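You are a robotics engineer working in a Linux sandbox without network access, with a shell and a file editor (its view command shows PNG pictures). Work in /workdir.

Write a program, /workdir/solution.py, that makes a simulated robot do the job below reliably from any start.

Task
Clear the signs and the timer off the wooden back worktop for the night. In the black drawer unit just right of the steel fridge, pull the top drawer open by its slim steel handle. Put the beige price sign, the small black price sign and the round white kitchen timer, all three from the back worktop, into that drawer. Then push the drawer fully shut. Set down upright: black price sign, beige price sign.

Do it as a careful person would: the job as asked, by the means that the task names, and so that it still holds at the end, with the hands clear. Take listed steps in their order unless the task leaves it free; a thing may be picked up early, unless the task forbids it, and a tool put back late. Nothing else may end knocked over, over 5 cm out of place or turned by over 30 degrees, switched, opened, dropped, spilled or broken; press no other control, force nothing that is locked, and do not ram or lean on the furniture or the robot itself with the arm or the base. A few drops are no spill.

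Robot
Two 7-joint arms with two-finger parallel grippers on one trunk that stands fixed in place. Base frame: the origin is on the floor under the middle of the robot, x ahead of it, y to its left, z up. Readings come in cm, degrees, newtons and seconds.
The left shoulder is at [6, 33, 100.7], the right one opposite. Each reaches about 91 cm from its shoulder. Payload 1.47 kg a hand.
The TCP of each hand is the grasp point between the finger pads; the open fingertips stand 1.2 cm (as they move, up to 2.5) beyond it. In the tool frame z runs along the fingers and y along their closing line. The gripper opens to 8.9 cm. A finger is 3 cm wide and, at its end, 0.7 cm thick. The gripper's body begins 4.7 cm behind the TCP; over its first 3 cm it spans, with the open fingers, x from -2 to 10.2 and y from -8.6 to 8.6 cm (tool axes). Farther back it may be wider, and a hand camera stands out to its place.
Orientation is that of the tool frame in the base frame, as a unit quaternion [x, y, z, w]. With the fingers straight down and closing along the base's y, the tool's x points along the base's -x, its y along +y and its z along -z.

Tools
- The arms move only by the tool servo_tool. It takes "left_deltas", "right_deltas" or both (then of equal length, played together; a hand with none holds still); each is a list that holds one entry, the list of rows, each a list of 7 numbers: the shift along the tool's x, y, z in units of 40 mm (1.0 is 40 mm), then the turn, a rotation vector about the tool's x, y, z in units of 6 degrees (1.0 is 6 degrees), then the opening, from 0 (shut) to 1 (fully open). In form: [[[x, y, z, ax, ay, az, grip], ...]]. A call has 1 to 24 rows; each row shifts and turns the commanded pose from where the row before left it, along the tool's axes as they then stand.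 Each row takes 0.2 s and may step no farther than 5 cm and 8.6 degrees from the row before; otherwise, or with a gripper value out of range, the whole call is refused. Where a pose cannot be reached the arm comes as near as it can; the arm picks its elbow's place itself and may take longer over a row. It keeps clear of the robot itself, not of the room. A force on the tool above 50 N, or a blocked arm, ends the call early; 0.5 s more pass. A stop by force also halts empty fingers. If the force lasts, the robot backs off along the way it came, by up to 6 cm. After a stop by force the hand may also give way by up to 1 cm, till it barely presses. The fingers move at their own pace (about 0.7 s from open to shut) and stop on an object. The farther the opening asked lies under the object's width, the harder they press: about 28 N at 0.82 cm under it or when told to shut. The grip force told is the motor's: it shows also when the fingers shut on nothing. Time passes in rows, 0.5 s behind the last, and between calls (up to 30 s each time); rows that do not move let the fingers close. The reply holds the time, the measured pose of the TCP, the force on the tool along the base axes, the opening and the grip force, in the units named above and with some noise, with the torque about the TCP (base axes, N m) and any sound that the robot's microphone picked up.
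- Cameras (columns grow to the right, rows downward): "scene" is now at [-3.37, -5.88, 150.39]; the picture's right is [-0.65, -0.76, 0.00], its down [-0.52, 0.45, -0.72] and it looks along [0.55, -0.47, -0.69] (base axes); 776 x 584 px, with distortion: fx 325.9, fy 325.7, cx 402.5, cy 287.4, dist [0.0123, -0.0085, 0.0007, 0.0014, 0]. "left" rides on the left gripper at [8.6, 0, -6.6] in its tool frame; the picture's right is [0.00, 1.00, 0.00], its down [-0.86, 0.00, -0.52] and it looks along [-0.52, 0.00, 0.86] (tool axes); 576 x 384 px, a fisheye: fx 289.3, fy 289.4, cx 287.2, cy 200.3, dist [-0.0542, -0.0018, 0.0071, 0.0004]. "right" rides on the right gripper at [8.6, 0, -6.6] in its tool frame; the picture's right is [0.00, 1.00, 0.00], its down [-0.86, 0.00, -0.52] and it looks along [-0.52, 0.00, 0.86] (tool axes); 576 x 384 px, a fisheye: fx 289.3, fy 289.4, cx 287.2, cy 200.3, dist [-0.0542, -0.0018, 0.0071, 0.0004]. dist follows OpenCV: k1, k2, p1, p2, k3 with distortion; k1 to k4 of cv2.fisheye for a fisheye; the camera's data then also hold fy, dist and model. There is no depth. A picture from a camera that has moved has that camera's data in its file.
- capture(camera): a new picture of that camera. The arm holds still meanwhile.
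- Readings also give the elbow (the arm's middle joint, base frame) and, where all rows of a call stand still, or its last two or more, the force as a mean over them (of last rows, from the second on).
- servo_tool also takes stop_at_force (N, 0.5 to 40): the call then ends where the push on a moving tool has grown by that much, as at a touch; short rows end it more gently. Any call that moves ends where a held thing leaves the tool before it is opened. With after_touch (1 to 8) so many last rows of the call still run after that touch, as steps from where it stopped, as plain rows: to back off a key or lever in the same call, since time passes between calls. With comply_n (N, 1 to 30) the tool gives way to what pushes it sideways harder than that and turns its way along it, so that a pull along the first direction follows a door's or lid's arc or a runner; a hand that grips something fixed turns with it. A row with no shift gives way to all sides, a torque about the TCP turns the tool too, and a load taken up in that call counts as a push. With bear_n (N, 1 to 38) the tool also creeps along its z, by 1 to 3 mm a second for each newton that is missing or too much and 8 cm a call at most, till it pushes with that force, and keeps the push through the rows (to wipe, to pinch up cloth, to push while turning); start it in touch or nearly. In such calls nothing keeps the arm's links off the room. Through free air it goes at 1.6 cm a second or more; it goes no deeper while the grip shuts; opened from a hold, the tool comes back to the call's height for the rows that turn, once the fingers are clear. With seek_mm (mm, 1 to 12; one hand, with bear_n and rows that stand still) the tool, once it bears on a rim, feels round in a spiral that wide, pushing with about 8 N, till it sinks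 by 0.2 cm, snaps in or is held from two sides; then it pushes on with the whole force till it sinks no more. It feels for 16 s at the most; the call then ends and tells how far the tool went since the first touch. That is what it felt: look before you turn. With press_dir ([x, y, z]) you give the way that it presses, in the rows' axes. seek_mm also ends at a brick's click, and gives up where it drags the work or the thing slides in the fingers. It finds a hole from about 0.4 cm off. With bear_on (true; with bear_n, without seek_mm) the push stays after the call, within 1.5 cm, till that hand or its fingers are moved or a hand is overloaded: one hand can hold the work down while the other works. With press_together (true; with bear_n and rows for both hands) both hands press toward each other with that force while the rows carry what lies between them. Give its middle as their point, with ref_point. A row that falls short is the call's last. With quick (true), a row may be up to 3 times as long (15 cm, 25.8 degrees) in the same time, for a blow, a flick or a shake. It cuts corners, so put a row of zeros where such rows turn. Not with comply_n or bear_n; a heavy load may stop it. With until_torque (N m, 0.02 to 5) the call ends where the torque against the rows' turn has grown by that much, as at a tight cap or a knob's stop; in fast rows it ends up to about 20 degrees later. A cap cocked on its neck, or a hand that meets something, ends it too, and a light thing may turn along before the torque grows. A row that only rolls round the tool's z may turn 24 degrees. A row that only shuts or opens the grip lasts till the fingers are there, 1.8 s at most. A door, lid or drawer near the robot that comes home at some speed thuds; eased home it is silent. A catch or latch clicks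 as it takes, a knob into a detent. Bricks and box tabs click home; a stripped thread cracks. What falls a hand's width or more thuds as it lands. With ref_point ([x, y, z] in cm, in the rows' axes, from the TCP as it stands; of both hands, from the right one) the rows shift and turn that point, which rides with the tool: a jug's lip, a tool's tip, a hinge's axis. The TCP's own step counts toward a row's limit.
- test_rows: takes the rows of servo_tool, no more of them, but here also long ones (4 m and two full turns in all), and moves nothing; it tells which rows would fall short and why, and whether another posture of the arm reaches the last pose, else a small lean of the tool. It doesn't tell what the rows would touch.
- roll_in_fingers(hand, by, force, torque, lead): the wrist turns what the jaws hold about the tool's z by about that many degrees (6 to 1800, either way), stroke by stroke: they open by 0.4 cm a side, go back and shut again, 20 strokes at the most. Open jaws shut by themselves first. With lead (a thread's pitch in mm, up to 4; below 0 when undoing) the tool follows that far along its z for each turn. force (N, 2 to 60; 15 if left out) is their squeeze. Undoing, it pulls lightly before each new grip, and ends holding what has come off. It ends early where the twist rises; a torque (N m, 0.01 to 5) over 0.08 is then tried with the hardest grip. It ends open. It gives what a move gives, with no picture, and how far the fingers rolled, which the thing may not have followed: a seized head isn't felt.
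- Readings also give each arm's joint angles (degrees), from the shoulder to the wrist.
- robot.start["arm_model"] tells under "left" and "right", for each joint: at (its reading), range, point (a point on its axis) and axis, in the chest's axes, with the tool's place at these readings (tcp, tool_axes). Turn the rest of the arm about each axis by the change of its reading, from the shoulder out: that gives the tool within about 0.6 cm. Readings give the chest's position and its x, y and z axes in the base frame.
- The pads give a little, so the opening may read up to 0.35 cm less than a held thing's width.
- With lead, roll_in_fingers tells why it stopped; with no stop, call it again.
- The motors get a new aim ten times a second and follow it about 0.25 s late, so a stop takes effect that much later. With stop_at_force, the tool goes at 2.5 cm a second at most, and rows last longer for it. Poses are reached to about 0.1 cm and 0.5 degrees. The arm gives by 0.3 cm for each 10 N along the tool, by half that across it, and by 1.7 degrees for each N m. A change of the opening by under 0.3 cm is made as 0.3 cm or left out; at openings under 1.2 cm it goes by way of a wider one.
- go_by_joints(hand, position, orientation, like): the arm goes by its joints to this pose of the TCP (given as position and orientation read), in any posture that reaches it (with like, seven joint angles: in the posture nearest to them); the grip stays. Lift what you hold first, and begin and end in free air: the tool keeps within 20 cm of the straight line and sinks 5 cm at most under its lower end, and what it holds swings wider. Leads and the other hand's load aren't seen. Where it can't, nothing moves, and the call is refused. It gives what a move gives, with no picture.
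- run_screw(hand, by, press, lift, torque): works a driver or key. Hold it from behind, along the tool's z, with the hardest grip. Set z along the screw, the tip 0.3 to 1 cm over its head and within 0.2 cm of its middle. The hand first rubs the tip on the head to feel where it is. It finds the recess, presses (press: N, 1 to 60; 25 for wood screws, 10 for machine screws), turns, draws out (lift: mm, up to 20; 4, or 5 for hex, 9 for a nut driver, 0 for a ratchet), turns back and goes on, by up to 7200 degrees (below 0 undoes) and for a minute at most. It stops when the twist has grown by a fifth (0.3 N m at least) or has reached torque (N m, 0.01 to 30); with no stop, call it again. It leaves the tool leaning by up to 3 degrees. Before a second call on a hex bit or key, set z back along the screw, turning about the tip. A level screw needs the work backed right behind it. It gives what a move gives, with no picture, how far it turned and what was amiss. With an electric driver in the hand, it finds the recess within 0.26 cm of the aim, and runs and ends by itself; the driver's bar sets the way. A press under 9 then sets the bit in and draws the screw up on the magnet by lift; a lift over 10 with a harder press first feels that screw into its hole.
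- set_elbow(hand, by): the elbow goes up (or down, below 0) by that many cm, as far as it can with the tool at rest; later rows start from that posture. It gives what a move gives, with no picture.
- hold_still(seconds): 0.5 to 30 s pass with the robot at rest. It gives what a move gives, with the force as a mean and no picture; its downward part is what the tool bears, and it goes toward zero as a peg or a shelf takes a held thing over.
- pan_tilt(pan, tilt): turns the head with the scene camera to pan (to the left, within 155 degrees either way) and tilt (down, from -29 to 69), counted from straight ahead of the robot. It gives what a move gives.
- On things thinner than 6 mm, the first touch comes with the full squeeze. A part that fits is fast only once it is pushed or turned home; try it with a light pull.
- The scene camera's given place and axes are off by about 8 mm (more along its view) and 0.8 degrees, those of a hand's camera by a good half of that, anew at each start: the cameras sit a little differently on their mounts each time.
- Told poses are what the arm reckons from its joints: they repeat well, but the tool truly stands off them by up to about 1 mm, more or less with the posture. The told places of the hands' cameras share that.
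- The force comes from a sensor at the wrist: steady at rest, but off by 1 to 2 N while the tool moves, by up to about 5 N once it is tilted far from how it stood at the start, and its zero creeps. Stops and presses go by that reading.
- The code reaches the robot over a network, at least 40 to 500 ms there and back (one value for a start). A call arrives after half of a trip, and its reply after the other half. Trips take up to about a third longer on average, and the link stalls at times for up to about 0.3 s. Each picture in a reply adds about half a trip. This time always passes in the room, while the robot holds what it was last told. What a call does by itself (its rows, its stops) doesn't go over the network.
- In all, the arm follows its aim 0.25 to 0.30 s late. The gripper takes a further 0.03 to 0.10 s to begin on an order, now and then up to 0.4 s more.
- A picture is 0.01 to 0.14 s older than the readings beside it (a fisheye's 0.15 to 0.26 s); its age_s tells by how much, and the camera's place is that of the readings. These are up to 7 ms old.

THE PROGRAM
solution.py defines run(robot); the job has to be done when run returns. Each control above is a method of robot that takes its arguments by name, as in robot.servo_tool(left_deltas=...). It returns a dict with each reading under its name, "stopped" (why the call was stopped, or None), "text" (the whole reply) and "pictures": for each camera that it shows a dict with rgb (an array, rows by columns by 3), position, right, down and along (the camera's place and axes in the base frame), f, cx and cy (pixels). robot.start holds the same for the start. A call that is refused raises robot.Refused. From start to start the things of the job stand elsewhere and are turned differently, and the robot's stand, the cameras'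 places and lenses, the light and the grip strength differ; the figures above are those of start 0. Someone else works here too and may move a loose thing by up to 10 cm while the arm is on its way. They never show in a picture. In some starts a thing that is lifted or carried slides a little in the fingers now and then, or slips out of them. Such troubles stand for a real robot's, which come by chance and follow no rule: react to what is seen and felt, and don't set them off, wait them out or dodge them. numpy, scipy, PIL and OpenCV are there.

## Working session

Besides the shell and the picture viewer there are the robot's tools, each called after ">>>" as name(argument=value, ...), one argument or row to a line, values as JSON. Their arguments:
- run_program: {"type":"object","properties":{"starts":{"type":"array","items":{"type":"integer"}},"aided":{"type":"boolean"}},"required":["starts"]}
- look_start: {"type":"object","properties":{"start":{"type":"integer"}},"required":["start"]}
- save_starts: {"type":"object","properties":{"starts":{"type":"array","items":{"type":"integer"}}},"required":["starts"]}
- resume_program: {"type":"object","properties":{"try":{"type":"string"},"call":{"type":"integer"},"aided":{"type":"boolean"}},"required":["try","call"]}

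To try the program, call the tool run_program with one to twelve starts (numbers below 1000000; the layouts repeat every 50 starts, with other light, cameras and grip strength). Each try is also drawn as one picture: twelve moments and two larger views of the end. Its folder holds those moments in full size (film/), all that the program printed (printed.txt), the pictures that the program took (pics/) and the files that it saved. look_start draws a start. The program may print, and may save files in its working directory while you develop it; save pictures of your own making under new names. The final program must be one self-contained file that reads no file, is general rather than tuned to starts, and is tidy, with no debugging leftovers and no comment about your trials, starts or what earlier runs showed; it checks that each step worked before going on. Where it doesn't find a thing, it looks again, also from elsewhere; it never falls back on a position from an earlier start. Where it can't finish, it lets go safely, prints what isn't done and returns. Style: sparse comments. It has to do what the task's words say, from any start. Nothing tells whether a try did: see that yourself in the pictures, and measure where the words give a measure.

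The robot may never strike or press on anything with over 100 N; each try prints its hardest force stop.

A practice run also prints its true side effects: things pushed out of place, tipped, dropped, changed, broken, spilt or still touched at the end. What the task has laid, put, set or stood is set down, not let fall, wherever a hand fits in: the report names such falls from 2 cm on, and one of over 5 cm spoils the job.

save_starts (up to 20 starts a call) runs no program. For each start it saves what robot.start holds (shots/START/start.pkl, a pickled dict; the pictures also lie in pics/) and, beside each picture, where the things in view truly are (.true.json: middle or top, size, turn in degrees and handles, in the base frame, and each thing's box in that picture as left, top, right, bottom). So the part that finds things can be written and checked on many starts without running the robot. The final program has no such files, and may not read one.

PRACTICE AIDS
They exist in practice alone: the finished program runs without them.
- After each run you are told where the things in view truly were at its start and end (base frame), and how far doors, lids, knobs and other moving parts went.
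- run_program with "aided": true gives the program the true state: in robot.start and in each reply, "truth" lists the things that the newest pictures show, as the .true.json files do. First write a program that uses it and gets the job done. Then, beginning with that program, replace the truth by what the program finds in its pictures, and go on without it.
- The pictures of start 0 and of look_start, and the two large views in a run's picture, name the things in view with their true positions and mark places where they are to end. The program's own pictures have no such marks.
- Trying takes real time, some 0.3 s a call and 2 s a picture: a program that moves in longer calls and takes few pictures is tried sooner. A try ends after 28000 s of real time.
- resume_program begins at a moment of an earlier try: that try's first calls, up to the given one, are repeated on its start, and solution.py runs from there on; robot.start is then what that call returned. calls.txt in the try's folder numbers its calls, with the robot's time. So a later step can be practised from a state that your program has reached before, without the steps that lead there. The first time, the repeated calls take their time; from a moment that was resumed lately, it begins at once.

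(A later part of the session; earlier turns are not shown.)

```bash
cd /workdir; dev/build.sh a_geom.py b_plan.py c_vision.py d_body.py e_watch.py f_job.py; cat src/a_geom.py
```

```text
1714 /workdir/solution.py
"""Put the two price signs and the kitchen timer into the top drawer and shut it.

Lengths are in cm, angles in degrees, poses are 4x4 matrices (often in batches).
The work is done in the counter's frame, which is found in the pictures: its origin
is on the floor under the worktop's front edge, level with the middle of the drawer
unit; x points to the wall, y to the left, z up.
"""
import copy
from collections import namedtuple
from itertools import islice

import cv2
import numpy as np
from scipy.spatial import cKDTree
from scipy.spatial.transform import Rotation

HANDS = ('left', 'right')
OTHER = {'left': 'right', 'right': 'left'}
TIMER, BLACK, BEIGE, MUG, JUG = 'timer', 'black sign', 'beige sign', 'mug', 'jug'
STOWING_ORDER = (BEIGE, BLACK, TIMER)
WORKTOP, DRAWER_FLOOR, HANDLE_HEIGHT = 91.0, 76.8, 80.5
OPEN = 8.9
FINGERTIP = 2.47
BELOW = np.array([0, 0, -1.0])
# Clear L-shaped stands: width, length of the leaning plate, depth of the foot, lean.
STANDS = {BEIGE: (12.0, 8.25, 4.0, 12.0), BLACK: (7.8, 5.9, 2.55, 16.0)}
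UPRIGHT, ON_BACK, ON_FACE, ON_LEFT, ON_RIGHT = SIGN_ATTITUDES = 'upright', 'back', 'face', 'left', 'right'
ATTITUDES = {BEIGE: SIGN_ATTITUDES, BLACK: SIGN_ATTITUDES, TIMER: (UPRIGHT, ON_LEFT), MUG: (UPRIGHT,), JUG: (UPRIGHT,)}
TIMER_RADIUS, TIMER_HEIGHT = 3.1, 6.3
GRIP_WIDTHS = {BEIGE: 0.3, BLACK: 0.3, TIMER: 6.2}
OPENINGS = {BEIGE: (3.0, 4.6, 6.8, OPEN), BLACK: (3.0, 4.6, 6.8, OPEN), TIMER: (OPEN,)}
RELEASES = {BEIGE: 3.6, BLACK: 3.6, TIMER: 8.4}
HANDLE_OPENING = 3.4
# Twists and rocks that a pinch may give a sign, and the least that such a plan costs.
PINCH_KINDS = [((0,), (0,), 0), ((-30, -15, 0, 15, 30), (-24, -12, 0, 12, 24), 5),
               ((-45, -30, -15, 0, 15, 30, 45), (-48, -36, 36, 46, 56, 64), 9)]

# Furniture, as x, y and z ranges.
WORKTOP_SLAB = (0, 60, -77, 250, 87.5, WORKTOP)
CLUTTER = (0, 42, -38, 41, WORKTOP, 101.5)
TOWEL = (29, 60, -2, 24, WORKTOP, 92)
ON_WORKTOP = [
    (5.5, 60, -74, -38, 91, 103),       # oven base
    (1, 60, -74, -37.5, 103, 166),      # oven
    (-4, 1, -73, -38, 132.5, 136.5),    # oven handle
    (4, 60, 41, 130, 91, 147),          # espresso machine
    (-4, 4, 58, 130, 104, 135),         # its levers
    (34, 60, 24, 41, 91, 126),          # milk carton and grinder
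    (41.3, 49, -17.2, -6.8, 91, 106),   # sugar
]
FURNITURE = ON_WORKTOP + [
    (4, 60, -77, 250, 0, 87.5),         # cabinets
    (0, 60, -77, 250, 87.5, 88.5),      # worktop's overhang
    (-1, 4, -11, 11, 0, 68),            # lower drawer handles
    (-1, 4, 24.5, 250, 0, 87.5),        # fridge
    (-1, 4, -77, -62, 0, 87.5),         # cupboard handle
    (41, 60, -29, 15, 114, 146),        # shelf and vase
    (58, 70, -77, 250, 91, 220),        # wall
    (0, 60, -77, 52, 164, 220),         # hood
    (-200, 60, -200, -110, 0, 200),     # display case
    (-200, -112, -200, 250, 0, 200),    # front counter
]
# The robot's plate, mast and head, in its base frame.
PLATE = (-13, 17.5, -46, 46, 66, 74.5)
MAST = [(-13.5, -6.5, -3.5, 3.5, 74, 146), (-16, 2, -9, 9, 141, 160)]

# Capsules round the right arm at zero angles, from the shoulder: link, two ends, radius.
ARM_CAPSULES = [
    (0, (0, 0, -22), (0, 0, -12), 6.0), (1, (0, -4, 0), (0, 4, 0), 5.4), (1, (0, -1, -7), (0, -1, -7), 5.2),
    (2, (0, 8, 0), (0, 7, 9), 5.2), (2, (0, 2, 11), (0, 0, 20), 5.0),
    (3, (2, 1, 24), (5.2, 3, 29.3), 4.9), (3, (5.2, -2.5, 29.3), (5.2, -2.5, 29.3), 4.9),
    (4, (5.2, -7.5, 29.3), (-2.5, -6.5, 37), 4.6), (4, (-2.5, -1, 39), (-2.5, 0, 49), 4.9),
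    (5, (-2.5, -3, 53), (-2.5, -6.3, 57), 3.5), (5, (-2.5, -6.3, 60), (-2.5, -6, 63.5), 4.0),
    (6, (-2.5, -2, 63.5), (-2.5, 2.5, 63.5), 4.3), (6, (-6, 1, 64), (-6.5, 0, 67.5), 4.4),
    (6, (-10.1, 0, 63), (-10.1, 0, 69), 4.3),
]
# Balls round the gripper's body and camera, in the tool frame: x, y, z, radius.
PALM_BALLS = [(x, y, -6.5, 2.3) for x in (-0.7, 0.7) for y in (-3.2, 0, 3.2)] + [
    (0, -2.2, -9.5, 3.3), (0, 2.2, -9.5, 3.3), (0, -1.4, -13, 3.8), (0, 1.4, -13, 3.8), (0, 0, -17, 4.1),
    (0, -4.8, -16.4, 1.2), (0, 4.8, -16.4, 1.2), (-4.2, 0, -10, 2.5), (6, 0, -10.6, 1.3), (9, 0, -8.2, 2.4)]
# Balls along a finger: x, y outward from the pad, z from the tip, radius.
FINGER_BALLS = [(x, r, z, r) for z, r in ((-0.4, 0.4), (-1.3, 0.55)) for x in (-1.1, 0, 1.1)] + [
    (x, r, z, r) for z, r in ((-2.4, 0.7), (-3.5, 0.8)) for x in (-0.8, 0.8)] + [
    (0, 1.5, -4.9, 1.3), (0, 2.6, -5.6, 1.4)]
FINGER_MARGIN, PALM_MARGIN, ARM_MARGIN = 0.3, 0.7, 1.6
JOINT_LOW = np.array([-170, -85, -150, 27, -168, -82, -170.0])
JOINT_HIGH = np.array([170, 110, 150, 160, 168, 150, 170.0])
JOINT_LEVER = np.radians([70, 70, 40, 50, 25, 27, 12])


class Failure(Exception):
    pass


def unit(v):
    return v / np.maximum(np.linalg.norm(v, axis=-1, keepdims=True), 1e-9)


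def angle_between(directions, other):
    return np.degrees(np.arccos(np.clip(directions @ other, -1, 1)))


def grid(*axes):
    return [a.ravel() for a in np.meshgrid(*axes, indexing='ij')]


def stack(*parts):
    return np.stack(np.broadcast_arrays(*parts), -1).astype(float)


def pose(p=(0, 0, 0), R=np.eye(3)):
    p, R = np.asarray(p, float), np.asarray(R, float)
    T = np.zeros(np.broadcast_shapes(p.shape[:-1], R.shape[:-2]) + (4, 4))
    T[..., :3, :3], T[..., :3, 3], T[..., 3, 3] = R, p, 1
    return T


def shift(x=0, y=0, z=0):
    return pose(stack(x, y, z))


def turn(axis, degrees):
    i = 'xyz'.index(axis)
    j, k = (i + 1) % 3, (i + 2) % 3
    a = np.radians(degrees)
    T = pose(np.zeros(np.shape(a) + (3,)))
    T[..., j, j] = T[..., k, k] = np.cos(a)
    T[..., k, j], T[..., j, k] = np.sin(a), -np.sin(a)
    return T


def level(rows, z=0):
    """Poses from rows of x, y and yaw."""
    rows = np.asarray(rows, float)
    return shift(rows[..., 0], rows[..., 1], z) @ turn('z', rows[..., 2])


def inverse(T):
    R = np.swapaxes(T[..., :3, :3], -1, -2)
    return pose(-(R @ T[..., :3, 3:])[..., 0], R)


def apply(T, points):
    return np.asarray(points) @ np.swapaxes(T[..., :3, :3], -1, -2) + T[..., None, :3, 3]


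def rotation_vector(T):
    return Rotation.from_matrix(T[..., :3, :3]).as_rotvec(degrees=True)


def apart(A, B):
    """Distance and angle between two poses."""
    D = inverse(A) @ B
    return np.linalg.norm(D[:3, 3]), np.linalg.norm(rotation_vector(D))


DOWN = turn('y', 180)
HAND_CAMERA = pose((8.6, 0, -6.6)) @ turn('y', -31.1) @ turn('z', 90)


class Solid:
    """A box, grown by `rim` in its own x and y; a cylinder is a grown line."""

    def __init__(self, ranges, frame=np.eye(4), rim=0.0):
        low, high = np.reshape(ranges, (3, 2)).T
        self.frame = frame @ pose((low + high) / 2)
        self.half, self.rim = (high - low) / 2, rim
        reach = np.abs(self.frame[:3, :3]) @ (self.half + (rim, rim, 0))
        self.low, self.high = self.frame[:3, 3] - reach, self.frame[:3, 3] + reach

    def distance(self, points):
        d = np.abs((points - self.frame[:3, 3]) @ self.frame[:3, :3]) - self.half
        side = np.hypot(np.maximum(d[..., 0], 0), np.maximum(d[..., 1], 0)) - self.rim
        side += np.minimum(np.maximum(d[..., 0], d[..., 1]), 0)
        outside = np.hypot(np.maximum(side, 0), np.maximum(d[..., 2], 0))
        return outside + np.minimum(np.maximum(side, d[..., 2]), 0)


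def gaps(centres, radii, solids, enough=3.0):
    """For each set of balls, its distance from each solid."""
    gap = np.full((len(centres), len(solids) + 1), enough)
    if len(centres):
        low = centres.min(0) - radii[:, None] - enough
        high = centres.max(0) + radii[:, None] + enough
        for i, solid in enumerate(solids):
            near = np.all((low < solid.high) & (high > solid.low), 1)
            if near.any():
                gap[:, i] = np.minimum((solid.distance(centres[:, near]) - radii[near]).min(1), enough)
    return gap


def drawer_solids(out):
    frame = shift(-out)
    return [Solid(r, frame) for r in [
        (4, 5.8, -24, 24, 69, 87.5), (5.8, 6.9, -21.2, 21.2, 74, 84.4),
        (5.8, 50, 20, 21.2, 74, 84.4), (5.8, 50, -21.2, -20, 74, 84.4),
        (-0.6, 0.6, -10, 10, 79.9, 81.1), (0, 4, 7.5, 8.5, 80, 81), (0, 4, -8.5, -7.5, 80, 81)]]


def supports(out):
    return [Solid(WORKTOP_SLAB), Solid((5.8, 50, -21, 21, 74, DRAWER_FLOOR), shift(-out))]


def in_drawer(T):
    return bool(T[2, 3] < WORKTOP - 5)


def thing_solids(name, T):
    """A sign's frame is at the middle of its plate's lower edge, y to the back."""
    if name in STANDS:
        width, length, depth, lean = STANDS[name]
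        return [Solid((-width / 2, width / 2, -0.25, 0.25, 0, length), T @ turn('x', -lean)),
                Solid((-width / 2, width / 2, 0, depth, 0, 0.3), T)]
    if name == TIMER:
        return [Solid((0, 0, 0, 0, 0, TIMER_HEIGHT), T, TIMER_RADIUS)]
    return [Solid((0, 0, 0, 0, 0, 10), T, 4.2), Solid((0, 7, 0, 0, 1, 9.5), T, 1.2)]


def resting(name, attitude):
    """A thing's pose in a level frame; a sign that lies flat has the edge that it tips over on the frame's x axis."""
    if attitude == UPRIGHT:
        return np.eye(4)
    if attitude in (ON_LEFT, ON_RIGHT):
        return shift(z=STANDS[name][0] / 2 if name in STANDS else TIMER_RADIUS) @ turn('y', 90 if attitude == ON_RIGHT else -90)
    _, length, depth, lean = STANDS[name]
    if attitude == ON_FACE:
        return turn('z', 180) @ turn('x', 90 + lean)
    top = apply(turn('x', -lean), [(0, 0, length)])[0]
    return turn('x', -90 - np.degrees(np.arctan2(depth - top[1], top[2]))) @ shift(y=-depth)


def attitude_of(name, T):
    """How the thing lies, and the level frame that it lies in."""
    attitude = max(ATTITUDES[name], key=lambda a: resting(name, a)[2, :3] @ T[2, :3])
    return attitude, T @ inverse(resting(name, attitude))


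def thing_balls(name):
    if name not in STANDS:
        angle, z = grid(np.radians(np.arange(0, 360, 30)), (0.6, 3.1, 5.7))
        return stack(2.55 * np.cos(angle), 2.55 * np.sin(angle), z, 0.6)
    width, length, depth, lean = STANDS[name]
    across = np.linspace(0.3 - width / 2, width / 2 - 0.3, 7)
    x, z = grid(across, np.linspace(0.3, length - 0.3, 4))
    points = np.vstack([apply(turn('x', -lean), stack(x, 0, z)), stack(across, depth - 0.3, 0.3)])
    return np.column_stack([points, np.full(len(points), 0.3)])


def middle(name, T):
    return apply(T, thing_balls(name)[:, :3]).mean(0)


def turned_round(name, T):
    """A sign that lies on its face looks the same end for end."""
    centre = apply(T @ turn('x', -STANDS[name][3]), [(0, 0, STANDS[name][1] / 2)])[0]
    return pose(centre) @ turn('z', 180) @ pose(-centre) @ T


def gripper_balls(width):
    """Balls round the gripper at this opening, their radii with the margin to keep."""
    tip = 1.2 + np.sqrt(5.5 ** 2 - (width / 2 - 0.85) ** 2) - 4.16
    finger = np.array(FINGER_BALLS) + (0, width / 2, tip, FINGER_MARGIN)
    knuckle = (0, 4.0 + 3.1 * width / OPEN, -4.4 - 2.2 * width / OPEN, 1.4 + FINGER_MARGIN)
    side = np.vstack([finger, knuckle])
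    return np.vstack([side, side * (1, -1, 1, 1), np.array(PALM_BALLS) + (0, 0, 0, PALM_MARGIN)])


def ball_clearance(balls, poses, solids):
    flat = poses.reshape(-1, 4, 4)
    return gaps(apply(flat, balls[:, :3]), balls[:, 3], solids).min(1).reshape(poses.shape[:-2])


class Arm:
    def __init__(self, start, hand):
        model = start['arm_model'][hand]
        chest = pose(start['chest position'], np.transpose(start['chest axes']))
        axes = unit(np.array(model['axis']) @ chest[:3, :3].T)
        points = apply(chest, model['point'])
        tool = chest @ pose(model['tcp'], Rotation.from_matrix(np.transpose(model['tool_axes'])).as_matrix())
        for i in reversed(range(7)):
            R = Rotation.from_rotvec(-model['at'][i] * axes[i], degrees=True).as_matrix()
            back = pose(points[i] - R @ points[i], R)
            axes[i + 1:], points[i + 1:], tool = axes[i + 1:] @ R.T, apply(back, points[i + 1:]), back @ tool
        self.axes, self.points, self.zero = axes, points, tool
        self.cross = np.cross(np.eye(3), axes[:, None])
        self.mount = np.eye(4)
        mirror = (1, -1 if hand == 'left' else 1, 1)
        balls = [(link, *(points[0] + p * mirror), radius) for link, a, b, radius in ARM_CAPSULES
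                 for p in np.linspace(a, b, 1 + int(np.ceil(np.linalg.norm(np.subtract(a, b)) / 4.6)))]
        self.link, self.shape = np.array(balls)[:, 0].astype(int), np.array(balls)[:, 1:]
        self.elbow = self.link.searchsorted(3)
        spread = np.random.default_rng(0).normal(size=(60000, 7)) * (60, 35, 35, 45, 55, 50, 130)
        q = spread + (10, 15, 0, 95, 0, 45, 0)
        self.library = q[np.all((q > JOINT_LOW) & (q < JOINT_HIGH), 1)]
        self.index = cKDTree(self.features(self.tool(self.library)))

    @staticmethod
    def features(T):
        return np.concatenate([T[:, :3, 3], 25 * T[:, :3, 2], 14 * T[:, :3, 0]], 1)

    @property
    def shoulder(self):
        return apply(self.mount, self.points[:1])[0]

    def links(self, q):
        q = np.radians(np.atleast_2d(q))[..., None, None]
        R = np.eye(3) + np.sin(q) * self.cross + (1 - np.cos(q)) * (self.cross @ self.cross)
        joints = pose(self.points - (R @ self.points[..., None])[..., 0], R)
        links = [np.broadcast_to(self.mount, (len(q), 4, 4))]
        for i in range(7):
            links.append(links[-1] @ joints[:, i])
        return np.stack(links, 1)

    def tool(self, q):
        return self.links(q)[:, 7] @ self.zero

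    def within_reach(self, T):
        s = apply(inverse(T), self.shoulder[None])[..., 0, :]
        return np.hypot(np.hypot(s[..., 0], s[..., 1]) - 7.6, s[..., 2] + 24.7) < 64.8

    def seeds(self, T, count):
        return self.library[self.index.query(self.features(inverse(self.mount) @ T), count)[1]]

    def solve(self, T, q, steps=25):
        """Damped least squares from q; gives the angles and whether they reach T."""
        q = np.array(q, float)
        error = np.zeros(len(q))
        todo = np.arange(len(q))
        for _ in range(steps):
            if not len(todo):
                break
            links = self.links(q[todo])
            now = links[:, 7] @ self.zero
            spin = rotation_vector(T[todo] @ np.swapaxes(pose(R=now[:, :3, :3]), 1, 2))
            miss = np.concatenate([T[todo, :3, 3] - now[:, :3, 3], 25 * np.radians(spin)], 1)
            error[todo] = np.linalg.norm(miss, axis=1)
            axes = (links[:, 1:, :3, :3] @ self.axes[..., None])[..., 0]
            points = apply(links[:, 1:], self.points[:, None])[:, :, 0]
            J = np.concatenate([np.cross(axes, now[:, None, :3, 3] - points), 25 * axes], 2)
            damping = (0.3 + 3 * error[todo])[:, None, None] * np.eye(6)
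            step = J @ np.linalg.solve(np.swapaxes(J, 1, 2) @ J + damping, miss[..., None])
            q[todo] = np.clip(q[todo] + np.degrees(step[..., 0]), JOINT_LOW - 4, JOINT_HIGH + 4)
            todo = todo[error[todo] > 0.03]
        return q, (error < 0.1) & np.all((q > JOINT_LOW - 3) & (q < JOINT_HIGH + 3), 1)

    def follow(self, ways, q):
        """Joint paths along rows of poses, starting near q, and whether they hold."""
        q, good = self.solve(ways[:, 0], q, 35)
        path = [q]
        for i in range(1, ways.shape[1]):
            q = q.copy()
            q[good], reached = self.solve(ways[good, i], q[good])
            good[good] = reached
            good &= np.abs(q - path[-1]).max(1) < 35
            path.append(q)
        return np.stack(path, 1), good

    def balls(self, q, width):
        links = self.links(q)
        hand = gripper_balls(width)
        arm = apply(links[:, self.link], self.shape[:, None, :3])[:, :, 0]
        centres = np.concatenate([arm, apply(links[:, 7] @ self.zero, hand[:, :3])], 1)
        return centres, np.concatenate([self.shape[:, 3] + ARM_MARGIN, hand[:, 3]])

    def gaps(self, q, width, solids, hand=True):
        """The distance from each solid and, last, from the arm itself."""
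        centres, radii = self.balls(q, width)
        link = np.concatenate([self.link, np.full(len(radii) - len(self.link), 7)])
        moving = (link > 0) & (hand | (link < 7))
        gap = gaps(centres[:, moving], radii[moving], solids)
        big = (link < 7) | (radii > 2.9)
        i, j = np.nonzero((link[None] - link[:, None] >= 3) & (link > 4) & big & big[:, None])
        own = np.linalg.norm(centres[:, i] - centres[:, j], axis=2) - radii[i] - radii[j] + ARM_MARGIN
        gap[:, -1] = np.minimum(gap[:, -1], 4 * own.min(1))
        return gap

    def clearance(self, q, width, solids, hand=True):
        return self.gaps(q, width, solids, hand).min(1)

    def solids(self, q, width):
        centres, radii = self.balls(q, width)
        return [Solid((0, 0, 0, 0, -r, r), pose(c), r) for c, r in zip(centres[0], radii) if r > 0.9]


def joint_distance(a, b):
    return np.linalg.norm((a - b) * JOINT_LEVER, axis=-1)


def awkwardness(q):
    near_limit = np.maximum(12 - np.minimum(q - JOINT_LOW, JOINT_HIGH - q), 0)
    return (np.abs(q[..., 2]) + np.abs(q[..., 4])) / 90 + near_limit.sum(-1) / 8


def tightness(gap):
    return np.where(gap < 0, np.inf, 1.5 * np.maximum(1.6 - gap, 0) ** 2)


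def route(start, goal, free, rng, rounds=16):
    """A short chain of straight joint moves on which free(q) holds, or None."""
    def open_between(a, b):
        passable = np.ones(len(a), bool)
        for spacing in (25.0, 7.0, 1.8):
            edges = np.nonzero(passable)[0]
            if len(edges):
                counts = np.ceil(joint_distance(a[edges], b[edges]) / spacing).astype(int) + 1
                edge = np.repeat(edges, counts)
                part = np.concatenate([np.arange(1, n + 1) / n for n in counts])[:, None]
                passable[edge[~free(a[edge] + part * (b[edge] - a[edge]))]] = False
        return passable

    def length(chain):
        return joint_distance(np.array(chain[1:]), np.array(chain[:-1])).sum()

    if open_between(start[None], goal[None])[0]:
        return [start, goal]
    trees = [[start]], [[goal]]
    for attempt in range(rounds):
        side = attempt % 2
        own, other = (np.array([chain[-1] for chain in trees[k]]) for k in (side, 1 - side))
        parent = rng.integers(len(own), size=150) * (rng.random(150) < 0.6)
        noise = rng.normal(size=(150, 7)) * 18 * rng.uniform(0.2, 1.2 + 0.15 * attempt, (150, 1))
        new = own[parent] + rng.uniform(0, 0.6, (150, 7)) * (other[0] - own[parent]) + noise
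        new = np.clip(new, JOINT_LOW, JOINT_HIGH)
        keep = np.nonzero(free(new))[0][:50]
        keep = keep[open_between(own[parent[keep]], new[keep])]
        grown = [trees[side][parent[k]] + [new[k]] for k in keep]
        trees[side].extend(grown)
        nearest = joint_distance(new[keep, None], other).argmin(1)
        i, j = np.unique([np.tile(np.arange(len(keep)), 2), np.append(nearest, 0 * nearest)], axis=1)
        chains = [grown[i[k]] + trees[1 - side][j[k]][::-1] for k in np.nonzero(open_between(new[keep[i]], other[j]))[0]]
        if chains:
            return min(chains, key=length)[::1 - 2 * side]
    return None
```

```bash
cd /workdir; cat src/b_plan.py
```

```text
Grasp = namedtuple('Grasp', 'hand way path opening closing spans seat hold cost')
Carry = namedtuple('Carry', 'way end cost')
Touch = namedtuple('Touch', 'hand way path cost')
# How far its crest has sunk, in foot depths, when a fallen sign tips onto its foot.
SINK = {ON_BACK: 0.3, ON_FACE: 0.72}
RIGHTING_FORCE = {ON_BACK: 9, ON_FACE: 4}


def placed(p):
    """Poses from rows of x, y, z, yaw, rock and roll."""
    p = np.asarray(p, float)
    return pose(p[..., :3]) @ turn('z', p[..., 3]) @ turn('x', p[..., 4]) @ turn('y', p[..., 5])


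def placement(T):
    return np.concatenate([T[:3, 3], Rotation.from_matrix(T[:3, :3]).as_euler('ZXY', degrees=True)])


def sweep(keys, counts):
    legs = [np.linspace(a, b, n + 1, axis=1)[:, 1:] for a, b, n in zip(keys, keys[1:], counts)]
    return np.concatenate([keys[0][:, None]] + legs, 1)


def cheapest(cost, count):
    order = np.argsort(cost, kind='stable')[:count]
    return order[np.isfinite(cost[order])]


def postures(arm, ways, opening, solids, seeds=5):
    """Joint paths along the ways: the way that each follows, the paths, their costs."""
    index = np.nonzero(arm.within_reach(ways).all(1))[0]
    if not len(index):
        return index, np.zeros((0, ways.shape[1], 7)), np.zeros(0)
    q = arm.seeds(ways[index, 0], 3 * seeds)[:, ::3].reshape(-1, 7)
    index = np.repeat(index, seeds)
    path, good = arm.follow(ways[index], q)
    return index[good], path[good], path_cost(arm, path[good], opening, solids)


def path_cost(arm, path, opening, solids):
    gap = arm.clearance(path.reshape(-1, 7), opening, solids, hand=False)
    return tightness(gap.reshape(path.shape[:2]).min(1)) + awkwardness(path).max(1)


def sign_pinches(name, T, twists, rocks, arm):
    """Pinches on the plate's faces: the sign's and the tool's poses and the opening, stage by stage.

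    Where the arm cannot line up with the plate, the closing fingers twist the sign
    on the worktop or rock it over the edge of its foot, and the hand goes with it.
    """
    width, length, depth, lean = STANDS[name]
    along, down, slant, flip, twist, rock = grid(
        np.linspace(-1, 1, 5) * (width / 2 - 1), np.linspace(0.3, 0.38 * length, 4), np.arange(-75, 76, 12.5), (0, 180), twists, rocks)
    on_plate = shift(along, 0, length - down) @ turn('y', 180 + slant) @ turn('z', flip)
    x, z = grid(np.linspace(-1.2, 1.2, 5), np.linspace(-1.0, 2.2, 5))
    pad = apply(on_plate, stack(x, 0, z))
    cover = ((np.abs(pad[..., 0]) < width / 2) & (pad[..., 2] < length)).mean(1)
    hold = turn('x', -lean) @ on_plate
    part, heel = np.linspace(0, 1, 7)[:, None], depth * (rock < 0)
    stages = T @ shift(along, 1) @ turn('z', part * twist) @ shift(-along, heel - 1)
    stages = np.swapaxes(stages @ turn('x', part * rock) @ shift(y=-heel), 0, 1)
    off_middle = np.abs(along) / width * 2
    cost = (slant / 78) ** 2 + 0.6 * off_middle ** 2 + 2 * np.maximum(0.75 - cover, 0) + 0.8 * (down.max() - down)
    cost += np.hypot(twist, rock) / 7 + (twist / 22) ** 2 * off_middle
    keep = (cover > 0.55) & arm.within_reach(stages[:, -1] @ hold)
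    stages, hold, cost, along = stages[keep], hold[keep], cost[keep], along[keep]

    plates = stages @ turn('x', -lean)
    edge = (plates @ shift(along, 0, length)[:, None])[..., :3, 3]
    tools = pose(edge - edge[:, -1:]) @ (stages[:, -1] @ hold)[:, None]
    plates = inverse(tools) @ plates
    x, z = grid((-1.9, 0, 1.9), np.arange(-3.0, 2.6, 0.5))
    normal, origin = plates[..., None, :3, 1], plates[..., None, :3, 3]
    y = ((normal * (origin - stack(x, 0, z))).sum(-1)) / normal[..., 1]
    hit = (stack(x, y, z) - origin) @ plates[..., :3, :3]
    between = (np.abs(hit[..., 0]) < width / 2 + 0.3) & (hit[..., 2] < length + 0.3)
    low, high = np.where(between, y, 9).min(-1), np.where(between, y, -9).max(-1)
    cost[(high < low).any(1)] = np.inf
    return stages, tools @ shift(y=(low + high) / 2), high - low + 0.6, cost


def timer_pinches(T):
    heading, slant, back, height = grid(np.arange(0, 360, 10), np.arange(-100, 101, 10), (0, 0.6, 1.2), (2.3, 2.8, 3.3))
    tools = T @ shift(z=height) @ turn('z', heading) @ turn('y', 180 + slant) @ shift(z=-back)
    cost = (slant / 78) ** 2 + 0.5 * back + 0.5 * np.abs(height - 2.8)
    tools = np.repeat(tools[:, None], 3, 1)
    return np.broadcast_to(T, tools.shape), tools, np.full(tools.shape[:2], 7.0), cost


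def grasps(arm, hand, name, pinches, room, bases, others):
    """The pinches that the arm can make, each with its way in from free air."""
    stages, tools, spans, cost = pinches
    if not len(cost):
        return []
    T, walls, solids = stages[0, 0], room + others, room + bases + others
    normal = (T @ turn('x', -STANDS[name][3]))[:3, 1] if name in STANDS else np.zeros(3)
    up = unit(-BELOW - normal[2] * normal)
    cost = cost + (angle_between(tools[:, 0, :3, 2], -up) / 78) ** 2
    rise, back = np.array([5.5, 5.5, 5.5, 3.7, 1.8, 0]), np.array([5, 2.5, 0, 0, 0, 0])
    ways = np.concatenate([pose(rise[:, None] * up) @ tools[:, :1] @ shift(z=-back), tools[:, -1:]], 1)
    index = np.nonzero(arm.within_reach(ways).all(1) & np.isfinite(cost))[0]
    hold = inverse(stages[:, -1]) @ tools[:, -1]
    shut = gripper_balls(GRIP_WIDTHS[name])
    palm = ball_clearance(shut[-len(PALM_BALLS):], hold[index], thing_solids(name, np.eye(4))) + 1.0
    gap = np.minimum(ball_clearance(shut, tools[index, -1], solids), palm)
    index, gap = index[gap > 0], gap[gap > 0]
    swept = ball_clearance(thing_balls(name), stages[index, ::2], walls)
    gap = np.minimum(gap, np.where(swept < swept[:, :1] - 0.1, swept, 3).min(1))
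    found = []
    for opening in OPENINGS[name]:
        fits = (gap > 0) & (spans[index, 0] < opening) & (spans[index, 0] > opening - 5)
        some, balls = index[fits], gripper_balls(opening)
        around = np.minimum(ball_clearance(balls, ways[some, :-1], walls).min(1),
                            ball_clearance(balls, ways[some, -2], bases) * 3)
        inside = ball_clearance(balls[:-len(PALM_BALLS)], ways[some, :-1], thing_solids(name, T)).min(1)
        total = cost[some] + tightness(np.minimum(gap[fits], around)) + tightness(inside + 0.1) + 0.05 * opening
        best = cheapest(total, 480)
        best = np.concatenate([best[:100], best[100::5]])
        which, path, strain = postures(arm, ways[some[best], ::-1], opening, solids)
        total = total[best[which]] + strain
        for k in cheapest(total, 300):
            i = some[best[which[k]]]
            found.append(Grasp(hand, ways[i, :-1], path[k, ::-1], opening, tools[i], spans[i],
                               stages[i, -1], hold[i], total[k]))
    return found


def distinct(name, candidates, count):
    def differ(a, b):
        if name == TIMER:
            return np.abs(a.hold[2, :3] - b.hold[2, :3]).max() > 0.1
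        return np.abs(a.path[-1] - b.path[-1])[3:].max() > 14

    chosen = []
    for grasp in sorted(candidates, key=lambda g: g.cost):
        if all(grasp.hand != g.hand or differ(grasp, g) for g in chosen):
            chosen.append(grasp)
            if len(chosen) == count:
                break
    return chosen


def drawer_spots(name, out, avoid):
    x, y, yaw = grid(np.arange(9.5 - out, -2, 2.0), np.arange(-15, 16, 2.5), np.arange(-180, 180, 15))
    spots = stack(x, y, DRAWER_FLOOR, yaw, 0, 0)
    crowding = np.clip(1.5 - ball_clearance(thing_balls(name), placed(spots), avoid), 0, 2)
    return spots, 0.05 * (15 - np.abs(y)) + 2 * crowding


def worktop_spots(name, arms, tried):
    """Places near the front where a thing can be taken afresh from above."""
    x, y, yaw = grid((4.5 if name == TIMER else 6.5, 10, 14, 18), np.arange(-27, 34, 4), np.arange(-180, 180, 15))
    costs = []
    for arm in arms.values():
        dx, dy = x - arm.shoulder[0], y - arm.shoulder[1]
        across = np.abs(np.sin(np.arctan2(dy, dx) - np.radians(yaw))) * (name in STANDS)
        costs.append(np.maximum(np.hypot(dx, dy) - 60, 0) * (0.15 + 0.4 * across))
    again = sum(np.maximum(14 - np.hypot(x - T[0, 3], y - T[1, 3]), 0) for T in tried)
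    return stack(x, y, WORKTOP, yaw, 0, 0), np.min(costs, 0) + 0.2 * np.maximum(-18 - y, 0) + again


def plan_carry(arm, q, name, seat, hold, spots, room, bases, others):
    """A way that keeps the thing low and over the worktop or the drawer, to one of the spots.

    Ways are rows of the tool's place and the thing's yaw, rock and roll.
    """
    width, release = GRIP_WIDTHS[name], RELEASES[name]
    walls, solids, wrist = room + others, room + bases + others, pose(R=hold[:3, :3])
    thing, shut = thing_balls(name), gripper_balls(width)
    ends, cost = spots
    gap = ball_clearance(thing, placed(ends), walls)
    ends, cost = ends[gap > 1.2], (cost + 0.5 * (3 - gap) ** 2)[gap > 1.2]
    tool = placed(ends) @ hold
    ends[:, :3] = tool[:, :3, 3]
    floor = ball_clearance(shut, tool, bases)
    gap = ball_clearance(gripper_balls(release), shift(z=np.array([0, 4, 8])) @ tool[:, None], walls).min(1)
    cost = cost + tightness(np.where((floor > -0.2) & arm.within_reach(shift(z=9) @ tool), gap - 0.5, -1))
    start = np.concatenate([(seat @ hold)[:3, 3], placement(seat)[3:]])
    swing = (ends[:, 3] - start[3] + 180) % 360 - 180
    ends, swing = np.tile(ends, (2, 1)), np.concatenate([swing, swing - 360 * np.sign(swing)])
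    ends[:, 3] = start[3] + swing
    cost = np.tile(cost, 2) + np.abs(swing) / 150
    best = np.concatenate([cheapest(np.where(np.round(swing / 30) == k, cost, np.inf), 60)[::4] for k in range(-8, 9)])
    if not len(best):
        return None
    ends, cost = ends[best], cost[best]
    direct = placed(sweep([np.tile(start, (len(ends), 1)), ends], [9])) @ wrist
    path, good = arm.follow(direct, np.tile(q, (len(ends), 1)))
    cost[good] += path_cost(arm, path[good, -1:], release, solids)
    best = cheapest(np.where(good, cost, np.inf), 30)[::3]
    if not len(best):
        return None

    pick, height, retreat, early, lane = grid(best, (0, 5.5, 10, 16), (0, 8), (0, 0.6), (0, 1))
    ends, cost = ends[pick], cost[pick] + 0.25 * height + 0.03 * retreat
    first = np.tile(start, (len(pick), 1))
    lifted = first + (0, 0, 1.6, 0, 0, 0)
    raised, above = lifted.copy(), ends.copy()
    raised[:, :2] -= retreat[:, None] * (seat @ hold)[:2, 2]
    grazing = max((DRAWER_FLOOR if in_drawer(seat) else WORKTOP) + hold[2, 3], start[2])
    raised[:, 2] = above[:, 2] = np.maximum(ends[:, 2], grazing) + 2.2 + height
    via = raised + early[:, None] * (above - raised)
    via[:, 0] = np.minimum(raised[:, 0], np.maximum(ends[:, 0], 4))
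    via[:, 1] = np.where(lane, ends[:, 1], np.clip(raised[:, 1], -15, 15))
    keys = [first, lifted, raised, via, above, ends]
    fine = placed(sweep(keys, (1, 8, 22, 18, 10))) @ wrist
    gap = np.minimum(ball_clearance(thing, fine @ inverse(hold), walls), ball_clearance(shut, fine, walls))
    slid = ball_clearance(thing, shift(z=-3.5) @ fine @ inverse(hold), others)
    gap = np.minimum(gap, np.maximum(slid, 0) + 0.7)
    gap += np.maximum(1.2 - gap[:, :1], 0) * np.clip(1.5 - np.arange(gap.shape[1]) / 16, 0, 1)
    under = ball_clearance(thing, fine[:, 1:-4] @ inverse(hold), bases).min(1)
    cost = cost + tightness(np.where(under > 0.3, gap.min(1) - 0.6, -1))
    for best in np.split(cheapest(cost, len(cost)), [20, 70]):
        if len(best):
            ways = placed(sweep([key[best] for key in keys], (1, 3, 8, 8, 4))) @ wrist
            path, good = arm.follow(ways, np.tile(q, (len(best), 1)))
            total = np.where(good, cost[best], np.inf)
            total[good] += path_cost(arm, path[good], width, solids)
            for k in cheapest(total, 1):
                return Carry(ways[k], ways[k, -1] @ inverse(hold), total[k])
    return None


def plan_stroke(arms, start, goal, rooms):
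    """The hold on the handle that takes the drawer farthest from `start` toward `goal`."""
    pitch, swing, side, flip = grid((15, 25, 35, 45, 55, 62), np.arange(-45, 46, 15), (-4, 0, 4), (0, 180))
    hold = shift(0, side, HANDLE_HEIGHT) @ turn('y', 90 + pitch) @ turn('z', 90) @ turn('y', swing) @ turn('z', flip)
    hold = hold @ shift(z=-0.3)
    cost = ((pitch - 48) / 22) ** 2 + (swing / 40) ** 2 + 0.05 * np.abs(side)
    balls, retreat = gripper_balls(HANDLE_OPENING), shift(z=-np.array([7.0, 3.5, 0]))
    front = ball_clearance(balls, hold[:, None] @ retreat, drawer_solids(0)[:4]).min(1)
    for end in np.linspace(goal, start, 7)[:-1]:
        outs = np.linspace(start, end, 8)
        ways = np.concatenate([shift(-start) @ hold[:, None] @ retreat[:-1], shift(-outs) @ hold[:, None],
                               shift(-end) @ hold[:, None] @ retreat[1::-1]], 1)
        found = []
        for hand, arm in arms.items():
            solids = rooms[hand] + supports(0)
            tight = cost + tightness(np.minimum(front, ball_clearance(balls, ways, solids).min(1)))
            index = cheapest(tight, 300)
            which, path, strain = postures(arm, ways[index], HANDLE_OPENING, solids, 6)
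            for k, out in ((1, start), (5, outs[3]), (9, end)):
                strain += tightness(arm.clearance(path[:, k], HANDLE_OPENING, drawer_solids(out), hand=False))
            total = tight[index[which]] + strain
            found += [(total[k], hand, ways[index[which[k]]], path[k], end) for k in cheapest(total, 5)]
        for _, *stroke in sorted(found, key=lambda f: f[0]):
            yield stroke


def plan_touch(arms, frame, points, leans, overhang, rooms, own=()):
    """The cheapest way to lead the shut fingertips through the points; they reach `overhang` behind them.

    The hand is to be clear of the `own` solids at the last point but one.
    """
    lean, slant, roll = grid(leans, np.arange(-60, 61, 15), (0, 90, 180, 270))
    half = np.where(roll % 180, 1.5, 0.7)
    tip = shift(y=np.minimum(overhang - half, half - 0.45)) @ turn('x', lean) @ turn('y', 180 + slant) @ turn('z', roll)
    ways = frame @ pose(points) @ (tip @ shift(z=-FINGERTIP))[:, None]
    balls, fine, found = gripper_balls(0), np.linspace(ways[:, :-1], ways[:, 1:], 5, axis=2), []
    cost = (slant / 35) ** 2 + ((lean - np.mean(leans)) / np.ptp(leans) * 2) ** 2 + 2 * np.maximum(overhang - 2 * half, 0)
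    cost += tightness(ball_clearance(balls, ways[:, -2], own) + 1.0)
    for hand, arm in arms.items():
        total = cost + tightness(ball_clearance(balls, fine, rooms[hand]).min((1, 2)))
        best = cheapest(np.where(arm.within_reach(ways).all(1), total, np.inf), 40)
        which, path, strain = postures(arm, ways[best], 0, rooms[hand], 3)
        total = total[best[which]] + strain
        found += [Touch(hand, ways[best[which[k]]], path[k], total[k]) for k in cheapest(total, 1)]
    return min(found, key=lambda touch: touch.cost, default=None)


def crest(name, attitude):
    """The highest edge of a fallen sign, in its level frame."""
    return apply(resting(name, attitude), [(0, STANDS[name][2] * (attitude == ON_FACE), 0)])[0]


def standing(name, attitude, frame):
    """Where a fallen sign comes to stand when it is tipped onto its foot."""
    return frame @ (shift(y=-STANDS[name][2] - 0.5) if attitude == ON_BACK else turn('z', 180))


def plan_righting(arms, name, attitude, frame, rooms):
    """Bearing on the crest of a fallen sign and drawing it away from the plate tips the sign onto its foot."""
    depth, upright = STANDS[name][2], standing(name, attitude, frame)
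    if ball_clearance(thing_balls(name), upright[None], rooms['left'])[0] < 0.8:
        return None
    end = (0, -depth - 0.5, -SINK[attitude] * depth)
    points = crest(name, attitude) + np.array([(0, 0, 9), (0, 0, 2), (0, 0, 0), end, (0, end[1] - 1, 9)])
    if attitude == ON_BACK:
        return plan_touch(arms, frame, points, (-10, 0, 10, 20), 0.9, rooms)
    return plan_touch(arms, frame, points, (-10, 0, 10), 0.6 * depth, rooms, thing_solids(name, upright @ shift(y=-1))[:1])


def near_moves(name, T, origin, places, solids, extra=0):
    """Level moves from the origin to the places, short ones with a free way first."""
    moves = (places - origin) * (1, 1, 0)
    length = np.linalg.norm(moves, axis=1)
    gap = ball_clearance(thing_balls(name), pose(np.linspace(moves / 4, moves, 7)) @ T, solids)
    cost = length + 3 * tightness(gap[-1] - 1.0) + 30 * np.maximum(-gap.min(0), 0) + extra
    return moves[cheapest(np.where(length > 1.5, cost, np.inf), 14)]


def stroke_points(point, way, hover):
    return point + np.array([0.5 * way + (0, 0, 11), (0, 0, hover), (0, 0, 0), way, way + (0, 0, 11)])


def plan_drag(arms, T, rooms, places):
    """A way to draw the timer by its top to a near place with room for the open hand."""
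    centre = middle(TIMER, T)
    crowding = 3 - gaps(places[:, None] + (0, 0, 3), np.array([7.0]), rooms['left']).min(1)
    for move in near_moves(TIMER, T, centre, places, rooms['left'], 4 * crowding):
        frame = level((*centre[:2], np.degrees(np.arctan2(-move[0], move[1]))), centre[2])
        points = stroke_points((0, -1.2, TIMER_RADIUS), move @ frame[:3, :3], 2.5)
        touch = plan_touch(arms, frame, points, np.arange(-45, 46, 15), 0.8, rooms)
        if touch:
            return touch
    return None


def plan_shoves(arms, name, attitude, frame, rooms, places):
    """Ways to bring a fallen sign to a near place with room to right it, each with the force to bear on it.

    The fingers push its foot from either side, or drag it by its plate or its crest.
    """
    width, length, _, lean = STANDS[name]
    body = resting(name, attitude)
    for move in near_moves(name, frame @ body, apply(frame, [(0, 2, 0)])[0], places, rooms['left']):
        righting = plan_righting(arms, name, attitude, pose(move) @ frame, rooms)
        if not righting or righting.cost > 6:
            continue
        foot = thing_solids(name, pose(move) @ frame @ body)[1:] * (attitude == ON_FACE)
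        move = move @ frame[:3, :3]
        ahead = unit(move)[1]
        options = []
        for x in (0, -0.3 * width, 0.3 * width):
            if ahead > 0.6:
                options.append(((x, 0, 0.8), move + (0, 0.9, 0), 15, -0.9, (), 0))
            if ahead < -0.6 and attitude == ON_FACE:
                options.append(((x, 3.2, 1.0), move - (0, 1.4, 0), 15, 3, foot, 0))
        for part in (0 if attitude == ON_BACK and ahead > 0 else 0.4, 0.7):
            options.append((apply(body @ turn('x', -lean), [(0, 0, part * length)])[0], move, 45, 0.8, foot, 5))
        for point, way, tilt, overhang, own, force in options:
            points = stroke_points(point, way, 2.5 if force else 5)
            shove = plan_touch(arms, frame, points, np.arange(-tilt, tilt + 1, 15), overhang, rooms, own)
            if shove:
                yield shove, force
                break


def rest_posture(arm, partner, room):
    """A folded posture that leaves the other arm and the head's view free."""
    swing, lean, bend, wrist = grid(np.arange(-90, 91, 15), (-35, -20), (95, 120, 145), (25, 55, 90))
    q = stack(swing, lean, 0, bend, 0, wrist, 0)
    x, y, z = grid((-25, 0, 25), (-25, 0, 25), (85, 105, 125))
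    sources = [partner.shoulder, partner.shoulder + (0, 0, 25), apply(arm.mount, [(-3, 0, 150)])[0]]
    busy = np.concatenate([np.linspace(source, stack(x, y, z), 8).reshape(-1, 3) for source in sources])
    distance = cKDTree(busy).query(arm.balls(q, OPEN)[0][:, arm.elbow:])[0]
    gap = arm.clearance(q, OPEN, room)
    cost = np.maximum(32 - distance, 0).mean(1) + 0.5 * np.maximum(25 - distance.min(1), 0) + np.abs(swing) / 25
    return q[np.argmin(cost + tightness(gap - 1.2))]


def plan_views(arms, target, distance, wish, rooms, now):
    """Hands and postures from which a hand camera looks at the target; `wish` prices the directions to look in."""
    heading, pitch = grid(np.arange(-90, 91, 15), np.arange(25, 80, 10))
    lines = pose(target) @ turn('z', heading) @ turn('y', 90 + pitch)
    k, farther, roll = grid(np.arange(len(lines)), (0, 5, 11), (-40, 0, 40, 180))
    tools = lines[k] @ shift(z=-distance - farther) @ turn('z', roll - 90) @ turn('x', -6) @ inverse(HAND_CAMERA)
    cost, found = wish(lines[:, :3, 2])[k] + (farther / 8) ** 2 + np.abs(roll) / 80, []
    for hand, arm in arms.items():
        gap = ball_clearance(gripper_balls(OPEN), tools, rooms[hand])
        total = np.where(arm.within_reach(tools), cost + tightness(gap - 1.5), np.inf)
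        best = cheapest(total, 300)
        best = np.concatenate([best[:50], best[50::5]])
        which, path, strain = postures(arm, tools[best, None], OPEN, rooms[hand], 3)
        total = total[best[which]] + 2 * strain + joint_distance(path[:, 0], now[hand]) / 60
        found += [(total[k], hand, path[k, 0]) for k in cheapest(total, 2)]
    return [view[1:] for view in sorted(found, key=lambda f: f[0])]
```

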